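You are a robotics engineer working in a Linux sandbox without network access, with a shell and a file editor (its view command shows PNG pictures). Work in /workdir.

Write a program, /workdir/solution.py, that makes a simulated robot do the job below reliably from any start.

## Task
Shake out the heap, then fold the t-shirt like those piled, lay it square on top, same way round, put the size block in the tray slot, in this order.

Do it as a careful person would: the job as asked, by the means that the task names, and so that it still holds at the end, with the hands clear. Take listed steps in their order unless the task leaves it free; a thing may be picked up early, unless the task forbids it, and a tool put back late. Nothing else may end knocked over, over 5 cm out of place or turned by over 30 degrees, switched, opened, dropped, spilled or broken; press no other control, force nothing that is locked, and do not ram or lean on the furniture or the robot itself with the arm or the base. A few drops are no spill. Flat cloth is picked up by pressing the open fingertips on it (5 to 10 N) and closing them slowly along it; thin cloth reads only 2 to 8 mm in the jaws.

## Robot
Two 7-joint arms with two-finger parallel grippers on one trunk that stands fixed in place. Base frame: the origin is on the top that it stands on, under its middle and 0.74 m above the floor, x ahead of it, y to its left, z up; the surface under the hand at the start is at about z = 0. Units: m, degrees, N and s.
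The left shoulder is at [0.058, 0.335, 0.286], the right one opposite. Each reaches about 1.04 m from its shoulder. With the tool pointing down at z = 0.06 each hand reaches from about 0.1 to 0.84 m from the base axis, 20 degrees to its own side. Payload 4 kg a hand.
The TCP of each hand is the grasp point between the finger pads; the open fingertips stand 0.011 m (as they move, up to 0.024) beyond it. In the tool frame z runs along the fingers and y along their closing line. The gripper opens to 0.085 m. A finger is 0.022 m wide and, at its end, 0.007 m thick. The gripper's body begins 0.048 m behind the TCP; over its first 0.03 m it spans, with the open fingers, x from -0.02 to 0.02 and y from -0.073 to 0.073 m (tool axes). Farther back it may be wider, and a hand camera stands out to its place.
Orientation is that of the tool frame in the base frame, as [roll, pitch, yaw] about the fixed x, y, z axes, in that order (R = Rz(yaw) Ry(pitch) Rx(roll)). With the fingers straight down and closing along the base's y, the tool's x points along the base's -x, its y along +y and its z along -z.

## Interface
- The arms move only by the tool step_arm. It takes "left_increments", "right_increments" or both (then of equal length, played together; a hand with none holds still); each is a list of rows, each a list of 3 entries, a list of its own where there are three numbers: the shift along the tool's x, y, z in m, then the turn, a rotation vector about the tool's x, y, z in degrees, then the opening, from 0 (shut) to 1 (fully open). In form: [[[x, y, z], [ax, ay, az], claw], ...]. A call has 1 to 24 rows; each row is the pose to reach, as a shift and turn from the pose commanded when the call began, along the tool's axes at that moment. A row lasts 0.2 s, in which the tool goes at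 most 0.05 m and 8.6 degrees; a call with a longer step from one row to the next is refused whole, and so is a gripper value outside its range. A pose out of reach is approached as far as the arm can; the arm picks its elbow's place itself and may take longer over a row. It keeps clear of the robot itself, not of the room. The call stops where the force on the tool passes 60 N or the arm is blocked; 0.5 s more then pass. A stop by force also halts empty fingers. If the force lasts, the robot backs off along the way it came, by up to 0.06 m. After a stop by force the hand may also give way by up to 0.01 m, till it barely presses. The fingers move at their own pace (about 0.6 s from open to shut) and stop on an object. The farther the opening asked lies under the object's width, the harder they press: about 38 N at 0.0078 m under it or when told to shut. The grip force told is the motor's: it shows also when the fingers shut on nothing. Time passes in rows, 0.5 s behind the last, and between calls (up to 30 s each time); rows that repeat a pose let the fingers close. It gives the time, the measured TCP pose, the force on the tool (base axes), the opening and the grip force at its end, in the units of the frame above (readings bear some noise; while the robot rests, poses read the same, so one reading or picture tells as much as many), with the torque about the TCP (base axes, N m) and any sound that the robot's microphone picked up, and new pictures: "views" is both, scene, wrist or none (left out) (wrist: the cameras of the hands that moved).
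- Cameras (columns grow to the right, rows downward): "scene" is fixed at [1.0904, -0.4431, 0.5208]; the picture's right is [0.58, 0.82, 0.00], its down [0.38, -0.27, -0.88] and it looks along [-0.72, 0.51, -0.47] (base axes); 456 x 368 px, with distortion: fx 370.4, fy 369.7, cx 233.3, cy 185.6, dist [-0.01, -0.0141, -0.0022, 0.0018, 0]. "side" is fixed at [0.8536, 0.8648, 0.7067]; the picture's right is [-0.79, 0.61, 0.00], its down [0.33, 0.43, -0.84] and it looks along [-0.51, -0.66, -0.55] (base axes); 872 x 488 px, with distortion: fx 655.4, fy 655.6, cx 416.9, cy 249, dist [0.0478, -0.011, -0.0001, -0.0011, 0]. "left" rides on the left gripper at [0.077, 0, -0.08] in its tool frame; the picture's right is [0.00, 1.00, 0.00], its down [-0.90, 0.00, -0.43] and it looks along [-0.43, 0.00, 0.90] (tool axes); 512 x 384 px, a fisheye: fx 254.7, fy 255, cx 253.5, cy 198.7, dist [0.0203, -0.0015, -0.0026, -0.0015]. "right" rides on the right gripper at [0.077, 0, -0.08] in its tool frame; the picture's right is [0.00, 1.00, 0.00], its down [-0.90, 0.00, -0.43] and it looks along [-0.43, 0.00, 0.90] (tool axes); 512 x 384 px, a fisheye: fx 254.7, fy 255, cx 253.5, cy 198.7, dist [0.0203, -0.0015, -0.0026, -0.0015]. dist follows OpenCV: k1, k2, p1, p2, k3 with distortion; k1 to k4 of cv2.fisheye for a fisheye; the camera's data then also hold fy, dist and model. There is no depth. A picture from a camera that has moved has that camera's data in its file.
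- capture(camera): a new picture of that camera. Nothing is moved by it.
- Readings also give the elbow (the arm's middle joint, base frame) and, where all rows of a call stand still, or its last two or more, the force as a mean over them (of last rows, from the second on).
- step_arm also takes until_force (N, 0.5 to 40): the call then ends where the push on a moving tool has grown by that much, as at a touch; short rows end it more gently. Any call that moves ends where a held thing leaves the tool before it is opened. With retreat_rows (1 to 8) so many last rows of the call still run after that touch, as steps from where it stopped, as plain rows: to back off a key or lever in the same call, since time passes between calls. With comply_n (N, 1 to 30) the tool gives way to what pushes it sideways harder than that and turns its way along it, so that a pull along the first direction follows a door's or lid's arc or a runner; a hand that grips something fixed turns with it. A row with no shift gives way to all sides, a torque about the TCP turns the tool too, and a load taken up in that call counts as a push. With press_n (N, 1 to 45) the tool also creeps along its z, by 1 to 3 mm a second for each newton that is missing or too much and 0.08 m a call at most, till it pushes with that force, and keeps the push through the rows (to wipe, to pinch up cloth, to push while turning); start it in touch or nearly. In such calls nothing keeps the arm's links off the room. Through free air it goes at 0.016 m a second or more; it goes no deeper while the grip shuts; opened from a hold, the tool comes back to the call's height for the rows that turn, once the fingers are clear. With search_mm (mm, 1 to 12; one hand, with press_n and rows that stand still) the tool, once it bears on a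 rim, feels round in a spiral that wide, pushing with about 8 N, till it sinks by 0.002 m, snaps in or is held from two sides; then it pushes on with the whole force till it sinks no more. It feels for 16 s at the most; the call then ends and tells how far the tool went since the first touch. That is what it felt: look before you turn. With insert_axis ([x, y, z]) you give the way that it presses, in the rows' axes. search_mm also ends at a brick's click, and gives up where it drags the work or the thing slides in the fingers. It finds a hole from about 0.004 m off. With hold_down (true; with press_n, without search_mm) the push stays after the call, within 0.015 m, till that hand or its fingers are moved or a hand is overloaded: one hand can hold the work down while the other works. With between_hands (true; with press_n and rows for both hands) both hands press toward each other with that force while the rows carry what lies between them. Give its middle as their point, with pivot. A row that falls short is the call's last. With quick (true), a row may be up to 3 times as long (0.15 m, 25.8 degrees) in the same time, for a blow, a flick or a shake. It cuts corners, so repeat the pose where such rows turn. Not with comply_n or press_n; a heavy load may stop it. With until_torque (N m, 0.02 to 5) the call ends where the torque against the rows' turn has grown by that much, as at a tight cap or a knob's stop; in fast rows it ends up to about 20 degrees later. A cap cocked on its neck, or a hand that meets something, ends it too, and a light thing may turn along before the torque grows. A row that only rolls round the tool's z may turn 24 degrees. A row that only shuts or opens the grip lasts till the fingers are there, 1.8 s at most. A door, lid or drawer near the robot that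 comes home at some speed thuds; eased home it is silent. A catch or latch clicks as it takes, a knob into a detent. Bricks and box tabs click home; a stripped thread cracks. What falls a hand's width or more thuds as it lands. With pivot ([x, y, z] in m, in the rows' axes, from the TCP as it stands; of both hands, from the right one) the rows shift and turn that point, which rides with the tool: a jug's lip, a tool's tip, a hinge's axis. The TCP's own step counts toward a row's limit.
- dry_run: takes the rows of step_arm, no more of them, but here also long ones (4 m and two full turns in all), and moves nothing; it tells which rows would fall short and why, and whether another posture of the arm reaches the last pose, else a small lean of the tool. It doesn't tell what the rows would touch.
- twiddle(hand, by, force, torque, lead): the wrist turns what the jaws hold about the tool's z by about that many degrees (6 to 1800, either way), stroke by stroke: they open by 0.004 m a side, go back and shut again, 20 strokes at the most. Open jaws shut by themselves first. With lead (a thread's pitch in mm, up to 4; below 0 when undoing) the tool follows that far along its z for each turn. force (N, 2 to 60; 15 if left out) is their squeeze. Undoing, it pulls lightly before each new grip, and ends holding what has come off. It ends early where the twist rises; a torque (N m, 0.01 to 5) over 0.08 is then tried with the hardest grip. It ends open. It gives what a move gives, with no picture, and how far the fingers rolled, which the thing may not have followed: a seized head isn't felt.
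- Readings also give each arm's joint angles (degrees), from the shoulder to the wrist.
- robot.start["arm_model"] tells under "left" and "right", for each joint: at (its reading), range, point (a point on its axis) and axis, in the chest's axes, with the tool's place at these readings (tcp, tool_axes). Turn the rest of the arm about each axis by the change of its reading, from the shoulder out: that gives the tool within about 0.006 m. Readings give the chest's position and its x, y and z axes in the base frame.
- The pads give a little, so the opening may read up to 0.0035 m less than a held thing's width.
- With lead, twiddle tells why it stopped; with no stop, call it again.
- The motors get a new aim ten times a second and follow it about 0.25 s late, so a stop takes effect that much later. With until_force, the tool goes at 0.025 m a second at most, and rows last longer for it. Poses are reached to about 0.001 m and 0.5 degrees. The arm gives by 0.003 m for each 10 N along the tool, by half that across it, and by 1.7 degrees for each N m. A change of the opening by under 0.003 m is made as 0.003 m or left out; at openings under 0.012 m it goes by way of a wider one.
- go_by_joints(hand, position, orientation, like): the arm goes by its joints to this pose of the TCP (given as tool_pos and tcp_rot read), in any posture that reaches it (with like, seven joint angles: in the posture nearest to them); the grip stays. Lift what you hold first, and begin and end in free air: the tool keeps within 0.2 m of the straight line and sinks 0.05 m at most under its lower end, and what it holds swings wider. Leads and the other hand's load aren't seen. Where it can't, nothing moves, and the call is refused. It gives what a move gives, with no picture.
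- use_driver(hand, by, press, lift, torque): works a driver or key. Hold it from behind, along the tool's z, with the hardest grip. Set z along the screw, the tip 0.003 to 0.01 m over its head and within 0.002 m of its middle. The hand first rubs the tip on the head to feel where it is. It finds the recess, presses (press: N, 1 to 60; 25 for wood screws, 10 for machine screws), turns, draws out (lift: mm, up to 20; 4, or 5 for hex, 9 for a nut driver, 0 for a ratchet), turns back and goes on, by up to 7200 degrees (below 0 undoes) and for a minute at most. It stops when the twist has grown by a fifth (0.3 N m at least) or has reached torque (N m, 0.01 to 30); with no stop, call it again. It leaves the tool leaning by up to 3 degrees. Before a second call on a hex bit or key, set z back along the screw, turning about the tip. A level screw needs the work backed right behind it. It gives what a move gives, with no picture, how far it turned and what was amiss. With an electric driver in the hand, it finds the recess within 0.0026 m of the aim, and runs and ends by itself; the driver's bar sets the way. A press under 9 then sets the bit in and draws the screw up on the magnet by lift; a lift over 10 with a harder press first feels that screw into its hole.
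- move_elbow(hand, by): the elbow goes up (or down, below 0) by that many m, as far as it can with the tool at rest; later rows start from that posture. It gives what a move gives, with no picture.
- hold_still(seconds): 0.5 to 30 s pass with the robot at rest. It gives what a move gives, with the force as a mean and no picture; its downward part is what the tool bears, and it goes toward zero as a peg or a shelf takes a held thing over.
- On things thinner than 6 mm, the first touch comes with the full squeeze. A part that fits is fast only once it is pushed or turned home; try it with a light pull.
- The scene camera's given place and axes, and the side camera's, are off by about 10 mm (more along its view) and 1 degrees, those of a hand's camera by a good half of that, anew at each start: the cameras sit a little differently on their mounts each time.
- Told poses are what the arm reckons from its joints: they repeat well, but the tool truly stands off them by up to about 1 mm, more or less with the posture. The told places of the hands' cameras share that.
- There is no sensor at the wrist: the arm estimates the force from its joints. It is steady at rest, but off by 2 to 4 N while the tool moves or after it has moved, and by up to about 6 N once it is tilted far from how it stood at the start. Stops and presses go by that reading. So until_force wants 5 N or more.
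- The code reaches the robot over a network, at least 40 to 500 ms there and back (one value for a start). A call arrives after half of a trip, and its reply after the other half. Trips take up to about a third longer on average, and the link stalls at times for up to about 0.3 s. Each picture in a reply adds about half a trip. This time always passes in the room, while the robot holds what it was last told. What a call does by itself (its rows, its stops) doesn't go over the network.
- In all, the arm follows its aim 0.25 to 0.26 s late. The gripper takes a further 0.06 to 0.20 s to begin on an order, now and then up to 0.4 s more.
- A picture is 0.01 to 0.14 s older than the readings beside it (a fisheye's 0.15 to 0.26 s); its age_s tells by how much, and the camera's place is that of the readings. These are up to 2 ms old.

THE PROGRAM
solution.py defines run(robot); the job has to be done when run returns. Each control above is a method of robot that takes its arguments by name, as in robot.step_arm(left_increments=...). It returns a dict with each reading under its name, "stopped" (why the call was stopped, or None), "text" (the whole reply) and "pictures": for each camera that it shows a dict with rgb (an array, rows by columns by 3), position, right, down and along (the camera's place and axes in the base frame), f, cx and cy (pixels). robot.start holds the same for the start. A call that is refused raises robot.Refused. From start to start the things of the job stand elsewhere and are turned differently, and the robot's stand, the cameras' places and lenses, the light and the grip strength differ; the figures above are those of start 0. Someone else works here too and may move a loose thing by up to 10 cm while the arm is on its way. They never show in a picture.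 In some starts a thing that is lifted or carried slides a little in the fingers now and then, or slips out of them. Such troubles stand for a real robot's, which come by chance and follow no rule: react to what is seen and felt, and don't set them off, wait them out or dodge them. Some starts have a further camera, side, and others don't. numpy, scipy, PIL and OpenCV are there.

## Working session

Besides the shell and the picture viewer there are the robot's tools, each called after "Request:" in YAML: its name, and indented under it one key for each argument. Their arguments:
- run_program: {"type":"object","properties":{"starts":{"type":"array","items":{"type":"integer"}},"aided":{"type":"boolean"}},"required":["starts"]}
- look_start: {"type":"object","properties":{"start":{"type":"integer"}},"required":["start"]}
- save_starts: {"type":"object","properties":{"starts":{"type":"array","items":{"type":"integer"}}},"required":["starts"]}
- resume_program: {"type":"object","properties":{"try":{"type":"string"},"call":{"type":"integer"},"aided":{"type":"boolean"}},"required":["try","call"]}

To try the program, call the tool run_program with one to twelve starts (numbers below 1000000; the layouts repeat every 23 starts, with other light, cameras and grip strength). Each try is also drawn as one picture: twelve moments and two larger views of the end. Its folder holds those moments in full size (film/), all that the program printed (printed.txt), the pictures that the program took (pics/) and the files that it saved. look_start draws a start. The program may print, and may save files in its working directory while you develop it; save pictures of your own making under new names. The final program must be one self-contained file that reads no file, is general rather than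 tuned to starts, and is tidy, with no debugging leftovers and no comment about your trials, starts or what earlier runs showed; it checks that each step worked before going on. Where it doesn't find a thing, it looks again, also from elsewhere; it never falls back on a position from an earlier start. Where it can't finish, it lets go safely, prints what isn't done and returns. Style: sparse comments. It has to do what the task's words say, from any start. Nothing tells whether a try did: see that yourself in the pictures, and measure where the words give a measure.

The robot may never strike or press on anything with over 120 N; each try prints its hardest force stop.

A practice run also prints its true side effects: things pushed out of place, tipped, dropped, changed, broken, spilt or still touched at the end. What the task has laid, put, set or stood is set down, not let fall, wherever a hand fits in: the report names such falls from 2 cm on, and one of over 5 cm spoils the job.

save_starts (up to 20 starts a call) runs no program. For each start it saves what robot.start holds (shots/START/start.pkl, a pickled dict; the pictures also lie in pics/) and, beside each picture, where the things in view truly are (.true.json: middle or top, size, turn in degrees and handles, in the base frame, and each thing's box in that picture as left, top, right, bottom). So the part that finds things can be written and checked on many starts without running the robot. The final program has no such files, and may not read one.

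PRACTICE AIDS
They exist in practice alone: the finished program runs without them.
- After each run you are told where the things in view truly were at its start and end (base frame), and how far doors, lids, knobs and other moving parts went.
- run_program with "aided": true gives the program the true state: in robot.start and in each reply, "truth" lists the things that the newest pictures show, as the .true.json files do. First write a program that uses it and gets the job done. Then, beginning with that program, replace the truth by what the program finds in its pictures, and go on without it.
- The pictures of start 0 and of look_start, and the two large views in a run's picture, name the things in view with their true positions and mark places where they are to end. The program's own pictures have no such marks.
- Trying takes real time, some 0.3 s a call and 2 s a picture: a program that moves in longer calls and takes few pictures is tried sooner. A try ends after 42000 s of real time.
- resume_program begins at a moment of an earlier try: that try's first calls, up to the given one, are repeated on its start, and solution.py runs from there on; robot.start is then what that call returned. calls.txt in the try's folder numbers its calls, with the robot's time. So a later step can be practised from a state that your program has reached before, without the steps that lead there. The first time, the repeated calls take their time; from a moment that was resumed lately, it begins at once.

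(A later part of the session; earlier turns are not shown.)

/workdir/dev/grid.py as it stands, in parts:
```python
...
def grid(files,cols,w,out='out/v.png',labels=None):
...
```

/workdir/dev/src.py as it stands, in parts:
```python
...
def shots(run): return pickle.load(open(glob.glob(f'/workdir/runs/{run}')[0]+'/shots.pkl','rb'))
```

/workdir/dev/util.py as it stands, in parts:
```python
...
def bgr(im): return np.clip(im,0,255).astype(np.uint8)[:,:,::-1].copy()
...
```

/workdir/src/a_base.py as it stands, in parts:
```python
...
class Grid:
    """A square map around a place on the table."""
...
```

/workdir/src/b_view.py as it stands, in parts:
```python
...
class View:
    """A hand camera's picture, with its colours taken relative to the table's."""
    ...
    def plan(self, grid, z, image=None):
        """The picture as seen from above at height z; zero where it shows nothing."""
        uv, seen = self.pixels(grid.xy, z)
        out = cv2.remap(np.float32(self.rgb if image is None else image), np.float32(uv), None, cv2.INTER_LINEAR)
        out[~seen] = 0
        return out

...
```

```bash
cd /workdir; cat src/e_cell.py src/h_block.py src/z_dev.py src/x1.py
```

```text
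# ---------------------------------------------------------------- looking round

class Cell:
    """What is known about the table, and the looks that find it out. The right camera does the fine work."""

    def __init__(self, robot):
        self.robot, self.arms = robot, Arms(robot)
        self.mount = {hand: np.zeros(6) for hand in HANDS}
        self.table = self.bare = self.tray = self.pile = self.pile_size = self.block = None

    def snap(self, hand):
        return View(self.robot.capture(camera=hand)["pictures"][hand], self.mount[hand])

    def viewpoint(self, hand, xy, distance, turn=0.0):
        """The most upright pose that has this place in the clear middle of the hand's picture."""
        outwards = unit(xy - SHOULDER[hand])
        poses = np.array([[0, 0, 0, easy_yaw(hand, xy) + turn, *(lean * outwards), 1] for lean in range(-40, 50, 2)], float)
        poses[:, :3] = np.r_[xy, 0] - tool_axes(poses) @ (0.077 - 0.13 * distance, 0, distance - 0.104)
        cost = norm(poses[:, 4:6]) + 5000 * arm_model(hand, poses)[1].sum(1)
        return poses[cost.argmin()]

    def rest(self, hand):
        """A pose that is out of the way."""
        return at((0.36, 0.68 if hand == "left" else -0.42), 0.36, -150 if hand == "left" else -190, 1)

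    def look(self, hand, xy, distance, turn=0.0):
        """Look at a place; the other hand makes way unless it holds something."""
        ways = {hand: [self.viewpoint(hand, np.asarray(xy), distance, turn), at()]}
        if not self.arms.holds(OTHER[hand]):
            ways[OTHER[hand]] = [self.rest(OTHER[hand])]
        low = [h for h in ways if self.arms.pose(h)[2] < 0.13]
        for h in ways if low else ():
            ways[h].insert(0, at(z=0.15) if h in low else at())
        self.arms.move(2.3, **ways)
        return self.snap(hand)

    def survey(self):
        views = []
        for hand in HANDS:
            self.arms.unwind(hand, (0.5, 0.42 if hand == "left" else -0.3), 0.4)
        for x, yaw in ((0.5, -180), (0.33, -135), (0.58, -225)):
            self.arms.move(2.3, left=[at((x, 0.42), 0.4, -360 - yaw), at()], right=[at((x, -0.25), 0.4, yaw), at()])
            views += [self.snap(hand) for hand in HANDS]
            table, (tray, _) = map_table(views), rough_tray(views)
            if len(views) > 2 and table and tray:
                break
        else:
            raise Trouble("the table with the tray was not found")
        views += self.calibrate(tray)
        self.table, self.bare = map_table(views)
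        self.block = next(filter(None, (find_block(view, self.tray.origin, 0.5) for view in views[::-1])), None)
        self.look_at_pile()

    def calibrate(self, tray):
        """Look at the tray with the wrist turned three ways, to learn how the camera is mounted."""
        for distance in (0.46, 0.55, 0.42):
            views = [self.look("right", tray.origin, distance)]
            seen, whole = rough_tray(views)
            tray = seen or tray
            if whole:
                views += [self.look("right", tray.origin, 0.36, turn) for turn in (-85, 85)]
                self.tray = fit_tray(views, tray, calibrate=True)
                if self.tray:
                    self.mount["right"] = views[0].mount
                    return views
        raise Trouble("the tray could not be measured")

    def look_at_pile(self):
        for distance, turn in ((0.42, 0), (0.55, 40), (0.55, -40)):
            view = self.look("right", self.tray.origin, distance, turn)
            tray, whole = rough_tray([view])
            tray = fit_tray([view], tray) if whole else None
            found = tray and find_pile(view, tray)
            if found:
                self.pile, self.pile_size = found
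                slot_is_ahead = tray.local(self.pile.origin)[0] < 0
                self.tray = tray.moved(turn=0 if slot_is_ahead else 180)
                return view
            self.tray = rough_tray([view])[0] or self.tray
        raise Trouble("the pile was not found")

    def refresh_tray(self, view):
        tray = fit_tray([view], self.tray)
        self.tray = tray or self.tray
        return tray


# ---------------------------------------------------------------- the size block

class BlockWork:
    GRIP_Z = 0.0105  # the fingertips stay above the slot's rim

    def __init__(self, cell):
        self.cell, self.arms = cell, cell.arms

    def slot(self):
        return self.cell.tray.moved(SLOT_OFFSET, turn=90)

    def find(self):
        cell = self.cell
        places = [(cell.block.origin, 0.3, 0)] if cell.block else []
        places += [(cell.tray.world((-0.2, 0)), 0.45, turn) for turn in (0, 70)]
        places += [(cell.tray.origin, 0.5, -60), (np.array([0.42, 0.1]), 0.5, 0), (np.array([0.25, -0.1]), 0.45, -70)]
        for xy, distance, turn in places:
            cell.block = find_block(cell.look("right", xy, distance, turn), xy, distance)
            if cell.block:
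                return cell.block
        raise Trouble("the size block was not found")

    def grip_pose(self, block):
        """The pose for gripping the block across, from which the slot can be reached too."""
        slot, best = self.slot(), []
        for shift in (0.0, 0.015, -0.015):
            for half_turn in (0, 180):
                turn = nearest(slot.angle - block.angle, 0, 180)
                turn -= half_turn * np.sign(turn)
                stages = [{"right": np.r_[block.world((shift, 0)), self.GRIP_Z, 0]},
                          {"right": np.r_[slot.world((shift, 0)), self.GRIP_Z, turn]}]
                poses, cost = self.arms.choose(stages, {"right": block.angle + 90}, yaws=180)
                best.append((cost + 60 * abs(shift), poses["right"], turn))
        _, pose, turn = min(best, key=lambda option: option[0])
        pose[2] += 0.011 * np.sin(np.radians(norm(pose[4:6])))
        pose[6] = 0.62
        return pose, turn

    def pick_up(self, block):
        """Gives the gripping pose, the block's frame at that moment and the turn to the slot."""
        for _ in range(3):
            pose, turn = self.grip_pose(block)
            above = back_off(pose, 0.06)
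            self.arms.move(2, right=[at(above[:2], 0.16, above[3], above[6], above[4:6]), above, at()])
            seen = find_block(self.cell.snap("right"), block.origin, 0.17)
            if not seen:
                return None
            still = norm(seen.origin - block.origin) < 0.008 and abs(nearest(seen.angle - block.angle, 0, 180)) < 6
            block = self.cell.block = seen
            if still:
                pose, turn = self.grip_pose(block)
                if not self.arms.move(right=[back_off(pose, 0.03)]) or not self.arms.move(right=pose, until_force=10):
                    return None
                self.arms.move(right=[at(claw=0.2), at()])
                return (self.arms.pose("right"), block, turn) if self.gripped() else None
        return None

    def gripped(self):
        return abs(self.arms.width("right") - BLOCK[1]) < 0.006

    def in_hand(self, view, depth):
        """The carried block's frame, its underside being this far under the fingertips."""
        pose = self.arms.pose("right")
        return find_block(view, pose[:2], 0.09, pose[2] - depth + BLOCK[2])

    def set_down(self, grip, block, turn):
        """Lower the block into the slot; says whether it went down to the slot's floor."""
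        cell, arms = self.cell, self.arms
        held = Frame(grip[:2], grip[3])
        offset, lean = held.local(block.origin) * (1, 0), Frame(np.zeros(2), grip[3]).local(grip[4:6])

        def over_slot(height, along=0.0, across=0.0):
            slot = self.slot().moved(along, across)
            hand = Frame(np.zeros(2), nearest(slot.angle, grip[3] + turn, 180))
            return at(slot.origin - hand.world(offset), grip[2] + SLOT_Z + height, hand.angle, None, hand.world(lean))

        arms.move(right=[back_off(grip, 0.04), at(z=0.15, lean=grip[4:6]), over_slot(0.14), at()])
        for across in (0.0, 0.003, -0.003, 0.0):
            if not self.gripped():
                return False
            view = cell.snap("right")
            if not cell.refresh_tray(view):
                return False
            seen, pose = self.in_hand(view, grip[2]), arms.pose("right")
            if seen:
                offset = Frame(pose[:2], pose[3]).local(seen.origin) * (1, 0)
            arms.move(right=[over_slot(0.1, 0, across), over_slot(0.02, 0, across)])
            arms.move(0.25, right=over_slot(-0.003, 0, across), until_force=6)
            if arms.pose("right")[2] < grip[2] + SLOT_Z + 0.005:
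                return True
            arms.move(right=[over_slot(0.14), at()])
        return False

    def let_go(self):
        pose = self.arms.pose("right")
        self.arms.move(right=[at(claw=0.52), at()])
        self.arms.move(right=[at(z=pose[2] + 0.04, lean=pose[4:6]), at(z=0.16, lean=pose[4:6])])

    def is_home(self):
        slot = self.slot()
        view = self.cell.look("right", slot.origin, 0.3)
        self.cell.refresh_tray(view)
        block = find_block(view, slot.origin, 0.2, BLOCK[2] + SLOT_Z)
        self.cell.block = block or self.cell.block
        corners = block and self.slot().local(block.world(BLOCK[:2] / 2 * [(1, 1), (1, -1), (-1, 1), (-1, -1)]))
        return bool(block) and (np.abs(corners) < (0.057, 0.024)).all()

    def run(self):
        cell = self.cell
        self.arms.boxes = FIXED + [(cell.pile, cell.pile_size / 2, PILE_Z + 0.03)]
        for _ in range(5):
            held = self.pick_up(self.find())
            if held and not self.set_down(*held) and self.gripped():
                grip = held[0]
                self.arms.move(right=[at(grip[:2], 0.15, grip[3], None, grip[4:6]), back_off(grip, 0.02)])
                self.arms.move(0.25, right=grip, until_force=6)
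            self.let_go()
            if held and self.is_home():
                return
            cell.look_at_pile()
        raise Trouble("the size block is not in the slot")


# ======== practice harness ========
import time as _time, pickle as _pickle, sys as _sys, traceback as _tb
np.set_printoptions(precision=3, suppress=True, linewidth=200)
class Spy:
    def __init__(s, robot):
        s.robot=robot; s.start=robot.start; s.Refused=robot.Refused; s.r=robot.start
        s.f=open('log.txt','w'); s.n=0; s.t0=_time.time(); s.shots=[]; s.truth=robot.start.get('truth'); s.arms=None
    def who(s):
        f=_sys._getframe(2); names=[]
        while f and len(names)<3:
            if f.f_code.co_name not in('play','move','snap','<lambda>','<listcomp>','<genexpr>','call','run','main'): names.append(f.f_code.co_name)
            f=f.f_back
        return '<'.join(names[:2])
    def log(s,*a): print('[%d|%.1f|%.0f]'%(s.n,s.r['t'],_time.time()-s.t0),*a,file=s.f,flush=True)
    def __getattr__(s,name):
        def call(**kw):
            tag=s.who(); r=getattr(s.robot,name)(**kw); s.n+=1
            if name=='dry_run': return r
            if r.get('truth') is not None and r.get('pictures'): s.truth=r['truth']
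            if 't' in r: s.r=r
            if name=='capture':
                c=kw['camera']; s.shots.append(dict(tag=tag,cam=c,pic=r['pictures'][c],truth=s.truth,n=s.n,pair=s.arms.pair() if s.arms else None)); s.log('capture',c,tag,'#%d'%(len(s.shots)-1))
                return r
            rows=max(len(kw.get(h+'_increments',())) for h in HANDS)
            s.log(name if name!='step_arm' else '',tag,'(%d)'%rows,{k:v for k,v in kw.items() if k in('quick','press_n','until_force')} or '',(r['stopped'] or '')[:150],[l[:200] for l in r['text'].split('\n') if ':' not in l[:24] and 'allow a turn' not in l and not l.startswith('stopped')] or '')
            if s.arms:
                s.arms.state=r
                for h in HANDS:
                    if h+'_increments' in kw or kw.get('hand')==h:
                        print('      ',h[0],np.round(s.arms.pose(h),3).tolist(),'F',r[h+'_ft_force'],'w',r[h+'_gripper_width'],'j',np.round(r[h+'_joint angles']).astype(int).tolist(),file=s.f,flush=True)
            return r
        return call
    def dump(s): _pickle.dump(s.shots,open('shots.pkl','wb'))
    def thing(s,name):
        for T in [x['truth'] for x in s.shots[::-1]]+[s.start.get('truth')]:
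            for x in T or ():
                if x['name']==name: return x
def which(robot):
    p=robot.start['left_tool_pos']
    return min(STARTS,key=lambda k:np.abs(np.array(STARTS[k])-p).sum())
STARTS= {0: [0.4202, 0.6242, 0.3153], 1: [0.4425, 0.5938, 0.2784], 2: [0.4624, 0.5318, 0.3555], 3: [0.3779, 0.4682, 0.3587], 4: [0.4295, 0.618, 0.3079], 5: [0.3978, 0.504, 0.2855], 6: [0.4101, 0.2081, 0.3095], 7: [0.4567, 0.0523, 0.3743], 8: [0.4461, 0.4774, 0.3491], 9: [0.4457, 0.441, 0.2718], 10: [0.4974, 0.4381, 0.2675], 11: [0.3979, 0.4256, 0.3387], 12: [0.4529, 0.0787, 0.3181], 13: [0.5007, 0.2119, 0.2717], 14: [0.4436, 0.4398, 0.3303], 15: [0.4, 0.4824, 0.3402], 16: [0.3844, 0.4951, 0.3615], 17: [0.4144, 0.6281, 0.2821], 18: [0.3609, 0.4555, 0.3503], 19: [0.4901, 0.4232, 0.3024], 20: [0.3685, 0.5077, 0.3395], 21: [0.4018, 0.4884, 0.2966], 22: [0.4994, 0.5185, 0.3106], 23: [0.4718, 0.4886, 0.3033], 24: [0.4215, 0.6237, 0.2968], 25: [0.411, 0.4879, 0.2919], 26: [0.5025, 0.5768, 0.2779], 27: [0.4324, 0.4541, 0.3694], 28: [0.451, 0.6019, 0.3016], 29: [0.4368, 0.1439, 0.3098], 30: [0.4565, 0.0513, 0.375], 31: [0.4295, 0.3334, 0.273], 32: [0.4598, 0.4262, 0.3708], 33: [0.4288, 0.4571, 0.3425], 34: [0.4906, 0.56, 0.3103], 35: [0.4522, 0.0832, 0.3242], 36: [0.457, 0.2947, 0.3615], 37: [0.523, 0.5482, 0.2676], 38: [0.4474, 0.4395, 0.3557], 39: [0.4003, 0.4823, 0.3202]}
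def run(robot):
    k=which(robot); spy=Spy(robot); cell=Cell(spy); A=spy.arms=cell.arms
    try:
        cell.survey(); spy.log('tray',cell.tray,'pile',cell.pile,cell.pile_size,'block',cell.block,'mount',cell.mount['right']*1000)
        _pickle.dump((cell.table,cell.bare,tuple(cell.tray),tuple(cell.pile)),open('maps.pkl','wb'))
        if k in (6,12,13,20):
            x=spy.thing('orange club t-shirt'); c=np.array(x['centre'][:2]); p=np.array(x['own_corners'][2][:2]); p=p+0.005*unit(c-p)
            L={6:25,12:35,13:45,20:35}[k]; out=unit(p-SHOULDER['left'])
            h='left' if k==20 else 'right'; out=unit(p-SHOULDER[h])
            if k==20: out=-out; L=20
            A.move(2,**{OTHER[h]:cell.rest(OTHER[h])})
            spy.log('held',A.pinch({h:at(p,0,easy_yaw(h,p),0.5,L*out)})); spy.capture(camera='side')
            A.move(**{h:at(z=0.2,lean=L*out)}); spy.capture(camera='side'); spy.capture(camera=h)
        else:
            BlockWork(cell).run(); print('done')
    except Exception:
        spy.log(_tb.format_exc()); print('EXC')
    spy.dump()
```

```bash
cd /workdir; cat dev/src.py dev/fake.py dev/grid.py dev/util.py; cat dev/e3.py
```

```text
from util import *
import lib2 as S
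exec(''.join(open(f).read() for f in sorted(glob.glob('/workdir/src/[a-i]_*.py'))))
np.set_printoptions(precision=3,suppress=True,linewidth=200)
def shots(run): return pickle.load(open(glob.glob(f'/workdir/runs/{run}')[0]+'/shots.pkl','rb'))
"""Kinematic stand-in for the robot: checks row limits and catches coding errors."""
import pickle, json, numpy as np, sys
from scipy.spatial.transform import Rotation as Rot
class Fake:
    class Refused(Exception): pass
    def __init__(s,k,draw=None):
        s.start=pickle.load(open(f'/workdir/shots/{k}/start.pkl','rb'))
        T={}
        for c in ('scene','side','left','right'):
            for x in json.load(open(f'/workdir/shots/{k}/pics/000_{c}.true.json'))['things']: T[x['name']]=x
        s.truth=list(T.values()); s.start['truth']=s.truth
        s.r={a:b for a,b in s.start.items() if a!='pictures'}; s.draw=draw; s.rows=0
    def _set(s,h,P,R):
        s.r[h+'_tool_pos']=np.round(P,4).tolist(); s.r[h+'_tcp_rot']=Rot.from_matrix(R).as_euler('xyz',degrees=True).tolist()
    def step_arm(s,quick=False,**kw):
        s.r=dict(s.r); n=0
        for h in ('left','right'):
            rows=kw.get(h+'_increments')
            if rows is None: continue
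            assert 1<=len(rows)<=24; n=len(rows)
            P=np.array(s.r[h+'_tool_pos']); R=Rot.from_euler('xyz',s.r[h+'_tcp_rot'],degrees=True).as_matrix()
            p0,r0=np.zeros(3),Rot.identity(); m=3 if quick else 1; sg=-1 if h=='left' else 1; j=list(s.r[h+'_joint angles'])
            sh=np.array([0.06,0.33*-sg])
            for p,rv,c in rows:
                r=Rot.from_rotvec(rv,degrees=True); d=(r0.inv()*r).as_rotvec(degrees=True)
                if np.linalg.norm(np.array(p)-p0)>0.05*m or np.linalg.norm(d)>8.6*m: raise s.Refused(f'{h} step {np.linalg.norm(np.array(p)-p0)} {np.linalg.norm(d)}')
                a=(P+R@p0)[:2]-sh; b=(P+R@p)[:2]-sh
                j[6]+=sg*(-d[2]-np.degrees(np.arctan2(a[0]*b[1]-a[1]*b[0],a@b)))
                if abs(j[6])>175: print('J7 limit',h,j[6])
                W=P+R@p-0.3095*(R@r.as_matrix())[:,2]-np.r_[sh,0.286]
                if not 0.243<np.linalg.norm(W)<0.735: print('REACH',h,np.round(P+R@p,3),round(np.linalg.norm(W),3))
                p0,r0=np.array(p),r
            s._set(h,P+R@p0,R@r0.as_matrix()); s.r[h+'_joint angles']=j
            s.r[h+'_gripper_width']=max(0.004,c*0.085)
        s.r['t']+=0.2*n+0.8
        return s.r
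    def go_by_joints(s,hand,position,orientation,like=None):
        s.r=dict(s.r); s._set(hand,np.array(position),Rot.from_euler('xyz',orientation,degrees=True).as_matrix()); s.r[hand+'_joint angles']=like; return s.r
    def hold_still(s,seconds): return s.r
    def capture(s,camera):
        p=dict(s.start['pictures'][camera])
        if camera in('left','right'):
            P=np.array(s.r[camera+'_tool_pos']); R=Rot.from_euler('xyz',s.r[camera+'_tcp_rot'],degrees=True).as_matrix()
            p.update(position=P+R@[0.077,0,-0.08],right=R@[0,1,0],down=R@[-0.9023,0,-0.4311],along=R@[-0.4311,0,0.9023])
            if s.draw: p['rgb']=s.draw(p)
        return dict(s.r,pictures={camera:p},truth=s.truth)
import sys,cv2,numpy as np
def grid(files,cols,w,out='out/v.png',labels=None):
    ims=[]
    for i,f in enumerate(files):
        im=cv2.imread(f) if isinstance(f,str) else f
        if im is None: im=np.zeros((10,13,3),np.uint8)
        im=cv2.resize(im,(w,int(round(w*im.shape[0]/im.shape[1]))),interpolation=cv2.INTER_AREA if im.shape[1]>w else cv2.INTER_CUBIC)
        t=labels[i] if labels else (f.replace('runs/','').replace('/pics/',' ').replace('start','s').replace('.png','') if isinstance(f,str) else '')
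        cv2.putText(im,t,(3,14),0,0.45,(0,0,0),3);cv2.putText(im,t,(3,14),0,0.45,(0,255,255),1)
        ims.append(im)
    rows=[]
    for k in range(0,len(ims),cols):
        r=ims[k:k+cols]; h=max(i.shape[0] for i in r)
        R=np.zeros((h,w*cols,3),np.uint8)
        for j,i in enumerate(r): R[:i.shape[0],j*w:(j+1)*w]=i
        rows.append(R)
    cv2.imwrite(out,np.vstack(rows))
if __name__=='__main__': grid(sys.argv[3:],int(sys.argv[1]),int(sys.argv[2]))
import sys,json,pickle,glob,numpy as np,cv2
sys.path[:0]=['/workdir','/workdir/dev']
from grid import grid
def load(f):
    p=json.load(open(f.replace('.png','.json')))
    p={k:(np.array(v) if isinstance(v,list) else v) for k,v in p.items()}
    p['rgb']=cv2.imread(f)[:,:,::-1].copy(); return p
def bgr(im): return np.clip(im,0,255).astype(np.uint8)[:,:,::-1].copy()
def outline(im,m,col=(255,0,0)):
    cs,_=cv2.findContours(m.astype(np.uint8),cv2.RETR_LIST,cv2.CHAIN_APPROX_NONE); cv2.drawContours(im,cs,-1,col,1); return im
# first grasp, radial closing, force stretch, third pair
VAR={0:('S',1,1,'H'),2:('S',0,1,'S'),6:('S',1,0,'H'),13:('S',0,0,'S'),15:('S',1,1,'S'),17:('S',0,1,'H'),
     1:('T',1,1,'H'),7:('T',0,1,'H'),8:('T',1,0,'S'),9:('T',0,0,'H'),22:('T',1,1,'S'),12:('T',0,1,'S')}
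class Job:
    def __init__(j,robot):
        j.b=b=Bot(robot); j.k=which(robot); j.first,j.radial,j.force,j.third=VAR[j.k]
    def survey(j):
        b=j.b
        for h in HANDS[::1 if b.pos('left')[1]<0.3 else -1]:
            p=(0.5,0.42 if h=='left' else -0.3,0.42)
            b.settle(h,p,-180)
        for h in HANDS: b.cap(h,'survey')
        tr=[x for x in b.robot.start['truth'] if x['name']=='tray slot'][0]
        u=ray(tr['yaw']); v=ray(tr['yaw']-90); c=np.array(tr['top'][:2])-0.134*v
        j.tray=np.array([c+a*0.125*u+e*0.163*v for a,e in((1,1),(1,-1),(-1,-1),(-1,1))])
        j.yc=max(j.tray[:,1].max()+0.27,0.0); j.g=Grid(0.05,0.74,j.yc-0.45,j.yc+0.42,0.002)
        b.log('yc',j.yc)
        ty=c[1]
        for L,R in (((0.42,0.42,0.33,-250),(0.42,ty-0.05,0.30,-80)),((0.40,0.38,0.30,-110),(0.45,ty,0.25,-220))):
            b.go({'left':L,'right':R},'survey',quick=True)
            for h in HANDS: b.cap(h,'survey')
    def park(j,h):
        return (0.42,j.yc+0.42,0.4,-180,1) if h=='left' else (0.42,min(j.yc-0.55,-0.3),0.4,-180,1)
    def sil(j,h,tag):
        m,im=cloth_mask(j.g,j.b.cap(h,tag)); j.b.tell(tag)
        t=np.zeros(m.shape,np.uint8); cv2.fillPoly(t,[np.round((j.tray-j.g.o)/j.g.res)[:,::-1].astype(np.int32)],1)
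        m=cv2.morphologyEx((m&(t==0)).astype(np.uint8),cv2.MORPH_OPEN,np.ones((3,3)))
        n,lab,st,_=cv2.connectedComponentsWithStats(m)
        m=lab==1+np.argmax(st[1:,4]); j.b.dump()
        return j.g.xy[m]
    def spot(j,h,p,pts,other=None,inset=0.018):
        loc=pts[np.linalg.norm(pts-p,axis=1)<0.045]
        u=unit(loc.mean(0)-p) if len(loc) else unit(pts.mean(0)-p)
        return j.aim(h,p+u*inset,heading(u)+(0 if j.radial else 90),other)
    def aim(j,h,p,along,other=None):
        lean=radial_lean(h,(*p,0.03)); m=mid(h,p)
        if abs(lean)>3: along=m+90
        opts=[near(along-90,m,180)+d for d in(-180,0,180)]
        cost=lambda y: abs(y-m)/90+10*(abs(y-m)>150)+(0 if other is None or norm(other-p)>0.3 else 3*max(0,-ray(y)@unit(other-p)))
        return p,min(opts,key=cost)
    def take(j,spots,claw=0.5):
        b=j.b
        b.go({h:(*p,0.16,y,claw) for h,(p,y) in spots.items()},'over',quick=True)
        b.go({h:[(*p,0.06),(*p,0.033)] for h,(p,y) in spots.items()},'down')
        b.pinch(list(spots))
    def trail(j,h,length):
        b=j.b; o=OTHER[h]; s=SIDE[h]; z=length+0.05
        y1=j.yc+(0.24 if h=='left' else -0.26); y0=y1-s*(length+0.0)
        P=b.pos(h)
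        b.go({h:[(*P[:2],0.25),(0.4,y0,z)],o:[(N,N,0.3,N,1),j.park(o)]},'hang',quick=True)
        if not b.holds(h): return None
        b.cap('scene','hang'); b.tell('hang')
        b.go({h:[(0.4,y0+s*0.08,z-0.05),(0.4,y1,0.07)],o:[j.park(o),(0.48,y1-s*0.40,0.36,-180,1)]},'trail')
        pts=j.sil(o,'trail')
        d=np.linalg.norm(pts-b.pos(h)[:2],axis=1); tip=pts[d>d.max()-0.004].mean(0)
        b.log('tip',tip,d.max())
        return tip,pts
    def fling(j,dist,most,out,length=0.42):
        b=j.b; L,R=b.q('left'),b.q('right')
        turn=near(90-heading(L[:2]-R[:2]),0)
        yaw={h:np.clip(b.q(h)[3]+turn,-300,-40) for h in HANDS}
        x0,x1=(0.22,0.67) if out else (0.68,0.23); z=length+0.04; e=np.sign(x1-x0)
        both=lambda W,d:{h:[(x,j.yc+SIDE[h]*d/2,zz,yaw[h]) for x,zz in W] for h in HANDS}
        g=both([(0.42,z)],dist)
        for h in HANDS: g[h].insert(0,(N,N,0.13))
        b.go(g,'lift',step=0.03,quick=True)
        if j.force and all(map(b.holds,HANDS)):
            b.go(both([(0.42,z)],most),'stretch',step=0.01,until_force=5)
            dist=norm(b.pos('left')-b.pos('right'))-0.02
        b.log('dist',dist)
        if not all(map(b.holds,HANDS)): return False
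        b.go(both([(0.42,z),(0.5,z+0.05),(0.5,z+0.05),(0.38,z-0.03),(0.38,z-0.03),(0.48,z+0.05),(0.48,z+0.05),(x0,z)],dist),'shake',quick=True)
        b.cap('scene','pair'); b.cap('side','pair'); b.cap('left','pair'); b.tell('pair')
        if not all(map(b.holds,HANDS)): return False
        b.go(both([(x0+e*0.08,z-0.05),(x1,0.045)],dist),'lay')
        return True
    def release(j,tag):
        b=j.b
        b.go({h:[(N,N,N,N,0.5),(N,N,N,N,0.5),(N,N,max(0.14,b.pos(h)[2]))] for h in HANDS},'release')
        b.go({'left':(0.5,j.yc+0.04,0.42,-180,1),'right':j.park('right')},'clear',quick=True)
        b.cap('side',tag)
        return j.sil('left',tag)
    def run(j):
        b=j.b; j.survey()
        x=[x for T in [b.robot.start['truth']]+[s['truth'] for s in b.shots] for x in T if x['name']=='orange club t-shirt'][-1]
        c=np.array(x['centre'][:2]); oc=np.array(x['own_corners'])[:,:2]
        b.go({'right':j.park('right')},'park',quick=True)
        h='left'
        if j.first=='S':
            u=unit(c-oc[3]); j.take({h:j.aim(h,oc[3]+0.015*u,heading(u))}); length=0.45
        else:
            p,y=j.aim(h,c,0)
            b.go({h:(*p,0.2,y,0.8)},'over',quick=True); b.go({h:[(*p,0.1),(N,N,N,N,0),(N,N,N,N,0)]},'grab'); length=0.33
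        t=j.trail(h,length)
        if t is None: return
        if j.first=='T':
            j.take({'right':j.spot('right',*t)})
            b.go({'left':[(N,N,N,N,0.7),(N,N,N,N,0.7),(N,N,0.2)]},'let go')
            h='right'; t=j.trail(h,0.45)
            if t is None: return
        o=OTHER[h]; j.take({o:j.spot(o,*t)})
        d=norm(b.pos('left')-b.pos('right'))
        j.fling(d-(0.01 if j.force else -0.01),d+0.12,True,0.36)
        pts=j.release('second')
        for rnd in range(2):
            x=b.shirt(); oc=np.array(x['own_corners'])[:,:2]; neck=np.array(x['neck'][:2])
            if x['lies_open']>0.7:
                u=unit(neck-oc[:2].mean(0)); v=np.array([-u[1],u[0]])
                pair=[]
                for sg in(1,-1):
                    col=pts[np.abs((pts-neck)@v-sg*0.11)<0.005]
                    pair.append(col[np.argmax(col@u)])
                dist,most=0.2,0.3
            else:
                opts=[(oc[:2],0.22,0.36),(oc[2:],0.36,0.52)][::1 if (j.third=='H')==(rnd==0) else -1]
                opts=[o for o in opts if norm(o[0][0]-o[0][1])>0.15] or [(oc[[0,2]],0.22,0.5)]
                pair,dist,most=opts[0]
            pair=sorted(pair,key=lambda p:-p[1])
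            d=norm(pair[0]-pair[1]); b.log('pair',pair,d)
            if d<0.14: break
            j.take({h:j.spot(h,p,pts,q) for h,p,q in zip(HANDS,pair,pair[::-1])})
            j.force=1
            j.fling(min(dist,d),most,rnd==1)
            pts=j.release('round%d'%rnd)
            if time.time()-b.t0>3000: break
def run(robot):
    j=Job(robot)
    try: j.run()
    except Exception:
        import traceback; j.b.log(traceback.format_exc()); print('EXC')
    j.b.dump()
```

```bash
cd /workdir; cat dev/lib2.py; cat dev/v11.py; ls runs/005_start1 runs/005_start1/* | head -80
```

```text
import time
import numpy as np
import cv2
from scipy.spatial.transform import Rotation as Rot

HANDS = ("left", "right")
OTHER = {"left": "right", "right": "left"}
SIDE = {"left": 1, "right": -1}
SHOULDER={'left':np.array([0.06,0.33,0.286]),'right':np.array([0.06,-0.33,0.286])}
UPPER,FORE,TOOL=0.4208,0.3143,0.3095
FLIP=np.diag([-1.,1.,-1.])
N=None
def norm(v): return float(np.linalg.norm(v))
def unit(v):
    v=np.asarray(v,float); return v/(norm(v)+1e-12)
def heading(v): return np.degrees(np.arctan2(v[1],v[0]))
def ray(a): return np.array([np.cos(np.radians(a)),np.sin(np.radians(a))])
def near(a,to,period=360.): return a+period*np.round((to-a)/period)
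def frame(q):
    """q = x y z yaw leanx leany claw"""
    return Rot.from_rotvec([q[5],-q[4],0],degrees=True).as_matrix()@Rot.from_euler('z',q[3],degrees=True).as_matrix()@FLIP

def planar(r,z,lean):
    wr=r-TOOL*np.sin(np.radians(lean)); wz=z+TOOL*np.cos(np.radians(lean))-0.286
    d=np.hypot(wr,wz)
    j4=np.degrees(np.arccos(np.clip((d*d-UPPER**2-FORE**2)/(2*UPPER*FORE),-1,1)))
    j2=np.degrees(np.arctan2(wr,wz)-np.arctan2(FORE*np.sin(np.radians(j4)),UPPER+FORE*np.cos(np.radians(j4))))
    return wr,d,j2,j4,180-lean-j2-j4
LEANS=np.arange(-45,75.1,0.5)
def radial_lean(h,p):
    v=np.asarray(p[:2])-SHOULDER[h][:2]
    wr,d,j2,j4,j6=planar(norm(v),p[2],LEANS)
    bad=np.maximum(d-0.715,0)+np.maximum(0.262-d,0)+np.maximum(0.16-wr,0)+np.maximum(np.abs(j6)-108,0)/200
    return LEANS[np.argmin(bad*5000+np.abs(LEANS))]
def auto_lean(h,p): return radial_lean(h,p)*unit(np.asarray(p[:2])-SHOULDER[h][:2])
def mid(h,p): return heading(np.asarray(p)[:2]-SHOULDER[h][:2])-180

def project(pic,P):
    v=(np.asarray(P,float)-pic['position'])@np.array([pic['right'],pic['down'],pic['along']]).T
    r=np.hypot(v[...,0],v[...,1])+1e-9; k=pic['dist']
    t=np.arctan2(r,v[...,2])
    if pic['model']=='fisheye':
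        s=t*(1+k[0]*t**2+k[1]*t**4+k[2]*t**6+k[3]*t**8)/r
        x,y=v[...,0]*s,v[...,1]*s; ok=t<1.08
    else:
        z=np.maximum(v[...,2],1e-3); a,b=v[...,0]/z,v[...,1]/z; q=np.minimum(a*a+b*b,4)
        s=1+k[0]*q+k[1]*q*q+k[4]*q**3
        x,y=a*s+2*k[2]*a*b+k[3]*(q+2*a*a),b*s+k[2]*(q+2*b*b)+2*k[3]*a*b; ok=t<0.9
    return np.stack([x*pic['f']+pic['cx'],y*pic['fy']+pic['cy']],-1),ok

class Grid:
    def __init__(g,x0,x1,y0,y1,res):
        g.o=np.array([x0,y0]); g.res=res
        g.xy=np.stack(np.meshgrid(np.arange(x0,x1,res),np.arange(y0,y1,res),indexing='ij'),-1)
    def ortho(g,pic,z):
        uv,ok=project(pic,np.dstack([g.xy,np.full(g.xy.shape[:2],z)]))
        h,w=pic['rgb'].shape[:2]; u,v=uv[...,0],uv[...,1]
        ok&=(u>1)&(u<w-2)&(v>1)&(v<h-2)
        return cv2.remap(np.ascontiguousarray(pic['rgb']),uv.astype(np.float32),None,cv2.INTER_LINEAR).astype(np.float32),ok

def cloth_mask(g,pic,z=0.006):
    im,ok=g.ortho(pic,z)
    im=cv2.GaussianBlur(im,(0,0),0.8)+3
    b=im[...,2]/im[...,0]
    tb=np.median(b[ok&(im[...,1]>=np.percentile(im[...,1][ok],60))])
    return ok&(b<0.6*tb)&(im[...,1]/im[...,0]<0.85)&(im[...,0]>35),im

class Bot:
    def __init__(s, robot):
        s.robot=robot; s.r=robot.start
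        s.claw={h:min(1.,s.r[h+'_gripper_width']/0.085) for h in HANDS}
        for h in HANDS:
            if s.claw[h]<0.15: s.claw[h]=0.
        s.t0=time.time(); s.truth=s.r.get('truth'); s.f=open('log.txt','w'); s.n=0; s.shots=[]
    def pos(s,h): return np.array(s.r[h+'_tool_pos'],float)
    def rot(s,h): return Rot.from_euler('xyz',s.r[h+'_tcp_rot'],degrees=True).as_matrix()
    def holds(s,h): return 0.001<s.r[h+'_gripper_width']<0.03
    def q(s,h):
        P,R=s.pos(h),s.rot(h)
        lean=unit(R[:2,2])*np.degrees(np.arccos(np.clip(-R[2,2],-1,1)))
        Y=Rot.from_rotvec([lean[1],-lean[0],0],degrees=True).as_matrix().T@R@FLIP
        yaw=near(heading(Y[:,0]),mid(h,P)-SIDE[h]*s.r[h+'_joint angles'][6])
        return np.array([*P,yaw,*lean,s.claw[h]])
    def log(s,*a):
        print('[%d|%.1f|%.0f]'%(s.n,s.r['t'],time.time()-s.t0),*a,file=s.f,flush=True)
    def state(s,tag=''):
        s.log(tag,s.r['stopped'] or '',[l for l in s.r['text'].split('\n') if ':' not in l[:24] and 'allow a turn' not in l and not l.startswith('stopped')] or '')
        for h in HANDS:
            print('      ',h[0],np.round(s.q(h),3).tolist(),'F',s.r[h+'_ft_force'],'w',s.r[h+'_gripper_width'],s.r[h+'_finger_force'],'j',np.round(s.r[h+'_joint angles']).astype(int).tolist(),file=s.f,flush=True)
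    def play(s,paths,tag='',**kw):
        n=max(len(p) for p in paths.values())
        paths={h:list(p)+[p[-1]]*(n-len(p)) for h,p in paths.items()}
        for i in range(0,n,24):
            a={}
            for h,p in paths.items():
                P,R=s.pos(h),s.rot(h)
                a[h+'_increments']=[[(R.T@(q[:3]-P)).tolist(),Rot.from_matrix(R.T@frame(q)).as_rotvec(degrees=True).tolist(),float(np.clip(q[6],0,1))] for q in p[i:i+24]]
                s.claw[h]=p[i:i+24][-1][6]
            s.r=s.robot.step_arm(**a,**kw); s.n+=1
            s.state('%s(%d)'%(tag,len(a[h+'_increments'])))
            if s.r['stopped']: break
        return s.r
    def lines(s,goals,step=0.048,turn=8.2,cur=None):
        """goal: (x,y,z,yaw,claw[,leanx,leany])"""
        cur=dict(cur or {h:s.q(h) for h in goals})
        out={h:[] for h in goals}
        for k in range(max(len(g) for g in goals.values())):
            dense={}
            for h,g in goals.items():
                w=list(g[min(k,len(g)-1)])+[None]*7
                w=[w[j] for j in (0,1,2,3,5,6,4)]
                nxt=np.array([cur[h][j] if w[j] is None else w[j] for j in range(7)],float)
                if w[4] is None and norm(nxt[:3]-cur[h][:3])>1e-4: nxt[4:6]=auto_lean(h,nxt)
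                f=np.linspace(0,1,13)[:,None]
                D=cur[h]+(nxt-cur[h])*f
                A=np.array([auto_lean(h,q) for q in D])
                D[:,4:6]+=0.8*(A-A[0]*(1-f)-A[-1]*f)*(np.linalg.norm(A,axis=1)>np.linalg.norm(D[:,4:6],axis=1))[:,None]
                dense[h]=D; cur[h]=nxt
            cost=np.max([np.maximum(np.linalg.norm(np.diff(D[:,:3],axis=0),axis=1)/step,np.linalg.norm(np.diff(D[:,3:6],axis=0),axis=1)*1.04/turn) for D in dense.values()],axis=0)+1e-6
            c=np.r_[0,np.cumsum(cost)]; n=int(np.ceil(c[-1]))
            for h,D in dense.items():
                out[h]+=list(np.array([np.interp(np.linspace(0,c[-1],n+1)[1:],c,D[:,j]) for j in range(7)]).T)
        return out
    def go(s,goals,tag='',step=0.047,turn=8.,**kw):
        goals={h:(g if isinstance(g,list) else [g]) for h,g in goals.items()}
        if kw.get('quick'): step,turn=min(3*step,0.11),2.3*turn
        return s.play(s.lines(goals,step,turn),tag,**kw)
    def settle(s,h,p,yaw):
        lean=radial_lean(h,p); az=mid(h,p)+180
        _,_,j2,j4,j6=planar(norm(np.array(p[:2])-SHOULDER[h][:2]),p[2],lean)
        like=[-SIDE[h]*az,j2,0,j4,0,j6,-SIDE[h]*(yaw-mid(h,p))]
        R=frame([*p,yaw,*(lean*ray(az))])
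        try:
            s.r=s.robot.go_by_joints(hand=h,position=[float(v) for v in p],orientation=Rot.from_matrix(R).as_euler('xyz',degrees=True).tolist(),like=[float(v) for v in like]); s.n+=1
            s.state('joints '+h)
        except s.robot.Refused as e:
            s.log('refused',e); s.go({h:(*p,yaw)},'instead',quick=True)
    def pinch(s,hands,n=4,press=7,wait=2):
        paths={}
        for h in hands:
            q=s.q(h)
            paths[h]=[np.r_[q[:6],c] for c in [q[6]]*wait+list(np.linspace(q[6],0,n+1)[1:])+[0]]
        return s.play(paths,'pinch',press_n=press)
    def cap(s,c,tag=''):
        r=s.robot.capture(camera=c); s.n+=1
        if 'truth' in r: s.truth=r['truth']
        p=r['pictures'][c]
        s.shots.append(dict(tag=tag,cam=c,pic=p,truth=s.truth,n=s.n,r={k:v for k,v in s.r.items() if k not in('pictures','truth','text')}))
        return p
    def dump(s):
        import pickle
        pickle.dump(s.shots,open('shots.pkl','wb'))
    def thing(s,name):
        for x in s.truth:
            if x['name']==name: return x
    def shirt(s): return s.thing('orange club t-shirt')
    def tell(s,tag=''):
        x=s.shirt(); s.log('TRUTH',tag,x and {k:x[k] for k in ('own_corners','neck','top_z','lies_open')})

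def which(robot):
    p=robot.start['left_tool_pos']
    return min(STARTS,key=lambda k:np.abs(np.array(STARTS[k])-p).sum())
STARTS= {0: [0.4202, 0.6242, 0.3153], 1: [0.4425, 0.5938, 0.2784], 2: [0.4624, 0.5318, 0.3555], 3: [0.3779, 0.4682, 0.3587], 4: [0.4295, 0.618, 0.3079], 5: [0.3978, 0.504, 0.2855], 6: [0.4101, 0.2081, 0.3095], 7: [0.4567, 0.0523, 0.3743], 8: [0.4461, 0.4774, 0.3491], 9: [0.4457, 0.441, 0.2718], 10: [0.4974, 0.4381, 0.2675], 11: [0.3979, 0.4256, 0.3387], 12: [0.4529, 0.0787, 0.3181], 13: [0.5007, 0.2119, 0.2717], 14: [0.4436, 0.4398, 0.3303], 15: [0.4, 0.4824, 0.3402], 16: [0.3844, 0.4951, 0.3615], 17: [0.4144, 0.6281, 0.2821], 18: [0.3609, 0.4555, 0.3503], 19: [0.4901, 0.4232, 0.3024], 20: [0.3685, 0.5077, 0.3395], 21: [0.4018, 0.4884, 0.2966], 22: [0.4994, 0.5185, 0.3106], 23: [0.4718, 0.4886, 0.3033], 24: [0.4215, 0.6237, 0.2968], 25: [0.411, 0.4879, 0.2919], 26: [0.5025, 0.5768, 0.2779], 27: [0.4324, 0.4541, 0.3694], 28: [0.451, 0.6019, 0.3016], 29: [0.4368, 0.1439, 0.3098], 30: [0.4565, 0.0513, 0.375], 31: [0.4295, 0.3334, 0.273], 32: [0.4598, 0.4262, 0.3708], 33: [0.4288, 0.4571, 0.3425], 34: [0.4906, 0.56, 0.3103], 35: [0.4522, 0.0832, 0.3242], 36: [0.457, 0.2947, 0.3615], 37: [0.523, 0.5482, 0.2676], 38: [0.4474, 0.4395, 0.3557], 39: [0.4003, 0.4823, 0.3202]}
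from src import *
ims=[];lab=[]
for k in (9,7,15,1,21,16):
    sh=shots(f'009_start{k}'); s=[s for s in sh if s['tag'].startswith('set_down')][0]
    tb,bare,tray,pile=pickle.load(open(f'runs/009_start{k}/maps.pkl','rb')); tray=Frame(*tray)
    m=np.array([float(x) for x in [l for l in open(f'runs/009_start{k}/log.txt') if ' mount ' in l][0].split('mount [')[1].split(']')[0].split()])/1000
    v=View(s['pic'],m); im=bgr(s['pic']['rgb']); outline(im,v.colour('tray'),(255,0,0)); outline(im,v.colour('label'),(0,255,0))
    for sr,col in ((0.022,(0,0,255)),(0.008,(0,255,255))):
        for u in rim_pixels(v,tray,sr): cv2.circle(im,tuple(np.round(u).astype(int).tolist()),1,col,-1)
    f=fit_tray([v],tray); q=s['pair'][1]; b=find_block(v,q[:2],0.09,q[2]-0.0105+0.022)
    print(k,f and (tray.local(f.origin),f.angle-tray.angle),b and (Frame(q[:2],q[3]).local(b.origin),nearest(b.angle-q[3],0,180)))
    ims.append(im); lab.append(str(k))
grid(ims,3,512,labels=lab)
runs/005_start1/calls.txt
runs/005_start1/film.png
runs/005_start1/log.txt
runs/005_start1/printed.txt
runs/005_start1/shots.pkl
runs/005_start1/solution.py

runs/005_start1:
calls.txt
film
film.png
log.txt
pics
printed.txt
shots.pkl
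solution.py

runs/005_start1/film:
00_0s.png
01_16s.png
02_32s.png
03_44s.png
04_66s.png
05_71s.png
06_78s.png
07_89s.png
08_101s.png
09_116s.png
10_126s.png
11_140s.png

runs/005_start1/pics:
000_left.json
000_left.png
000_right.json
000_right.png
000_scene.json
000_scene.png
000_side.json
000_side.png
005_left.json
005_left.png
006_right.json
006_right.png
008_left.json
008_left.png
009_right.json
009_right.png
012_left.json
012_left.png
013_right.json
013_right.png
019_scene.json
019_scene.png
021_right.json
021_right.png
030_scene.json
030_scene.png
032_left.json
032_left.png
042_scene.json
042_scene.png
043_side.json
043_side.png
044_left.json
044_left.png
050_side.json
050_side.png
051_left.json
051_left.png
061_scene.json
061_scene.png
062_side.json
062_side.png
063_left.json
063_left.png
068_side.json
068_side.png
069_left.json
069_left.png
```

```bash
cd /workdir; cat > dev/v12.py <<'E'
from src import *
ims=[];lab=[]
for k in (1,7,8,9,22,12):
    sh=shots(f'005_start{k}')
    for s in sh:
        if s['tag'] in('second','round0','round1') and s['cam']=='left':
            v=View(s['pic']); g=Grid((0.42,s['r']['left_tool_pos'][1]-0.04),0.4,0.002)
            im=v.plan(g,0.006,s['pic']['rgb'])[::-1,::-1]
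            ims.append(bgr(im)); lab.append(f"{k} {s['tag']}")
grid(ims,4,380,labels=lab)
E
cd /workdir; PYTHONPATH=dev python dev/v12.py; grep -v '^  ' runs/005_start1/log.txt | cut -c1-230
```

```text
[1|7.6|13] joints right  
[2|16.2|29] joints left  
[4|16.2|34] yc 0.27213676627886696
[5|19.7|39] survey(6)  
[8|24.2|53] survey(8)  
[11|26.9|62] park(3)  
[12|28.8|66] over(4)  
[13|32.5|150] grab(5)  
[14|37.0|313] hang(7)  
[15|37.0|327] TRUTH hang {'own_corners': [[0.428, 0.149, 0.181], [0.409, 0.157, 0.217], [0.33, 0.215, 0.12], [0.423, 0.134, 0.126]], 'neck': [0.375, 0.178, 0.149], 'top_z': 0.396, 'lies_open': 0.11}
[16|41.4|476] trail(11)  
[17|41.4|491] TRUTH trail {'own_corners': [[0.424, 0.348, 0.009], [0.397, 0.402, 0.017], [0.337, 0.35, 0.001], [0.422, 0.268, 0.009]], 'neck': [0.387, 0.342, 0.01], 'top_z': 0.087, 'lies_open': 0.26}
[17|41.4|491] tip [0.43       0.25790147] 0.25635733268687155
[18|44.2|609] over(3)  
[19|46.6|781] down(4)  
[20|59.1|1558] pinch(7)  
[21|62.3|1707] let go(5)  
[22|65.6|1837] hang(9)  
[23|65.6|1849] TRUTH hang {'own_corners': [[0.379, 0.386, 0.18], [0.486, 0.496, 0.005], [0.384, 0.474, 0.021], [0.404, 0.477, 0.481]], 'neck': [0.387, 0.434, 0.244], 'top_z': 0.499, 'lies_open': 0.14}
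[24|70.8|2018] trail(15)  
[25|70.8|2035] TRUTH trail {'own_corners': [[0.414, 0.253, 0.001], [0.531, 0.444, 0.002], [0.395, 0.435, 0.001], [0.394, 0.01, 0.052]], 'neck': [0.377, 0.235, 0.004], 'top_z': 0.067, 'lies_open': 0.51}
[25|70.8|2035] tip [0.52181818 0.45371252] 0.4593971556003287
[26|73.0|2108] over(2)  
[27|74.7|2178] down(4)  
[28|78.2|2333] pinch(7)  
[29|81.2|2463] lift(6)  
[30|83.5|2550] stretch(7) stopped in row 4 (right hand): the force on the tool changed by as much as was asked; the commanded pose now lies on the row's line, as far along as the tool got 
[30|83.5|2550] dist 0.46191146489785856
[31|88.2|2708] shake(12)  
[34|88.2|2766] TRUTH pair {'own_corners': [[0.252, 0.318, 0.197], [0.232, 0.503, 0.368], [0.191, 0.415, 0.101], [0.215, 0.036, 0.383]], 'neck': [0.207, 0.17, 0.176], 'top_z': 0.4, 'lies_open': 0.22}
[35|94.7|2955] lay(14)  
[36|97.7|3038] release(5)  
[37|100.8|3048] clear(5)  
[39|100.8|3055] TRUTH second {'own_corners': [[0.54, 0.323, 0.002], [0.687, 0.51, 0.002], [0.388, 0.409, 0.011], [0.676, 0.044, 0.016]], 'neck': [0.468, 0.166, 0.002], 'top_z': 0.03, 'lies_open': 0.71}
[39|100.8|3055] pair [array([0.41      , 0.27613677]), array([0.546     , 0.07813677])] 0.24020824298928653
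[40|105.3|3067] over(7)  
[41|107.8|3084] down(4)  
[42|115.8|3407] pinch(7)  
[43|118.6|3501] lift(7)  
[44|121.2|3580] stretch(6) stopped in row 5 (right hand): the force on the tool changed by as much as was asked; the commanded pose now lies on the row's line, as far along as the tool got 
[44|121.2|3580] dist 0.24290232026362948
[45|125.7|3702] shake(11)  
[48|125.7|3745] TRUTH pair {'own_corners': [[0.721, 0.153, 0.053], [0.711, 0.432, 0.058], [0.719, 0.453, 0.341], [0.707, 0.071, 0.343]], 'neck': [0.65, 0.272, 0.434], 'top_z': 0.457, 'lies_open': 0.15}
[49|132.2|3866] lay(15)  
[50|135.3|3897] release(5)  
[51|138.4|3905] clear(6)  
[53|138.4|3911] TRUTH round0 {'own_corners': [[0.615, 0.155, 0.011], [0.6, 0.447, 0.011], [0.283, 0.505, 0.007], [0.315, 0.113, 0.005]], 'neck': [0.198, 0.26, 0.002], 'top_z': 0.029, 'lies_open': 0.92}Traceback (most recent call last):
  File "/workdir/dev/v12.py", line 1, in <module>
    from src import *
  File "/workdir/dev/src.py", line 1, in <module>
    from util import *
  File "/workdir/dev/util.py", line 1, in <module>
    import sys,json,pickle,glob,numpy as np,cv2
ModuleNotFoundError: No module named 'cv2'
```

View /workdir/out/v.png

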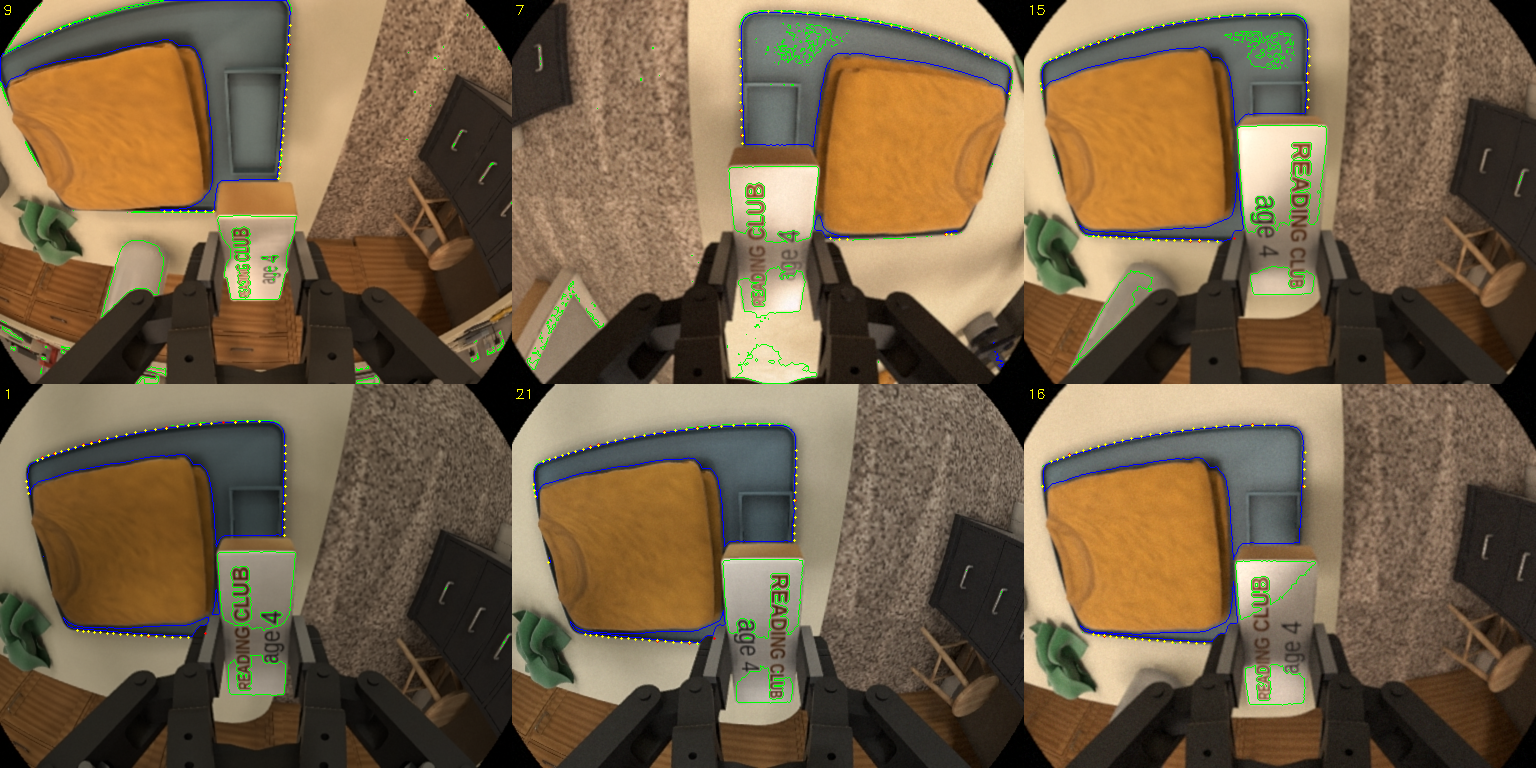

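```bash
cd /workdir; python dev/v12.py
```

```text
(no output)
```

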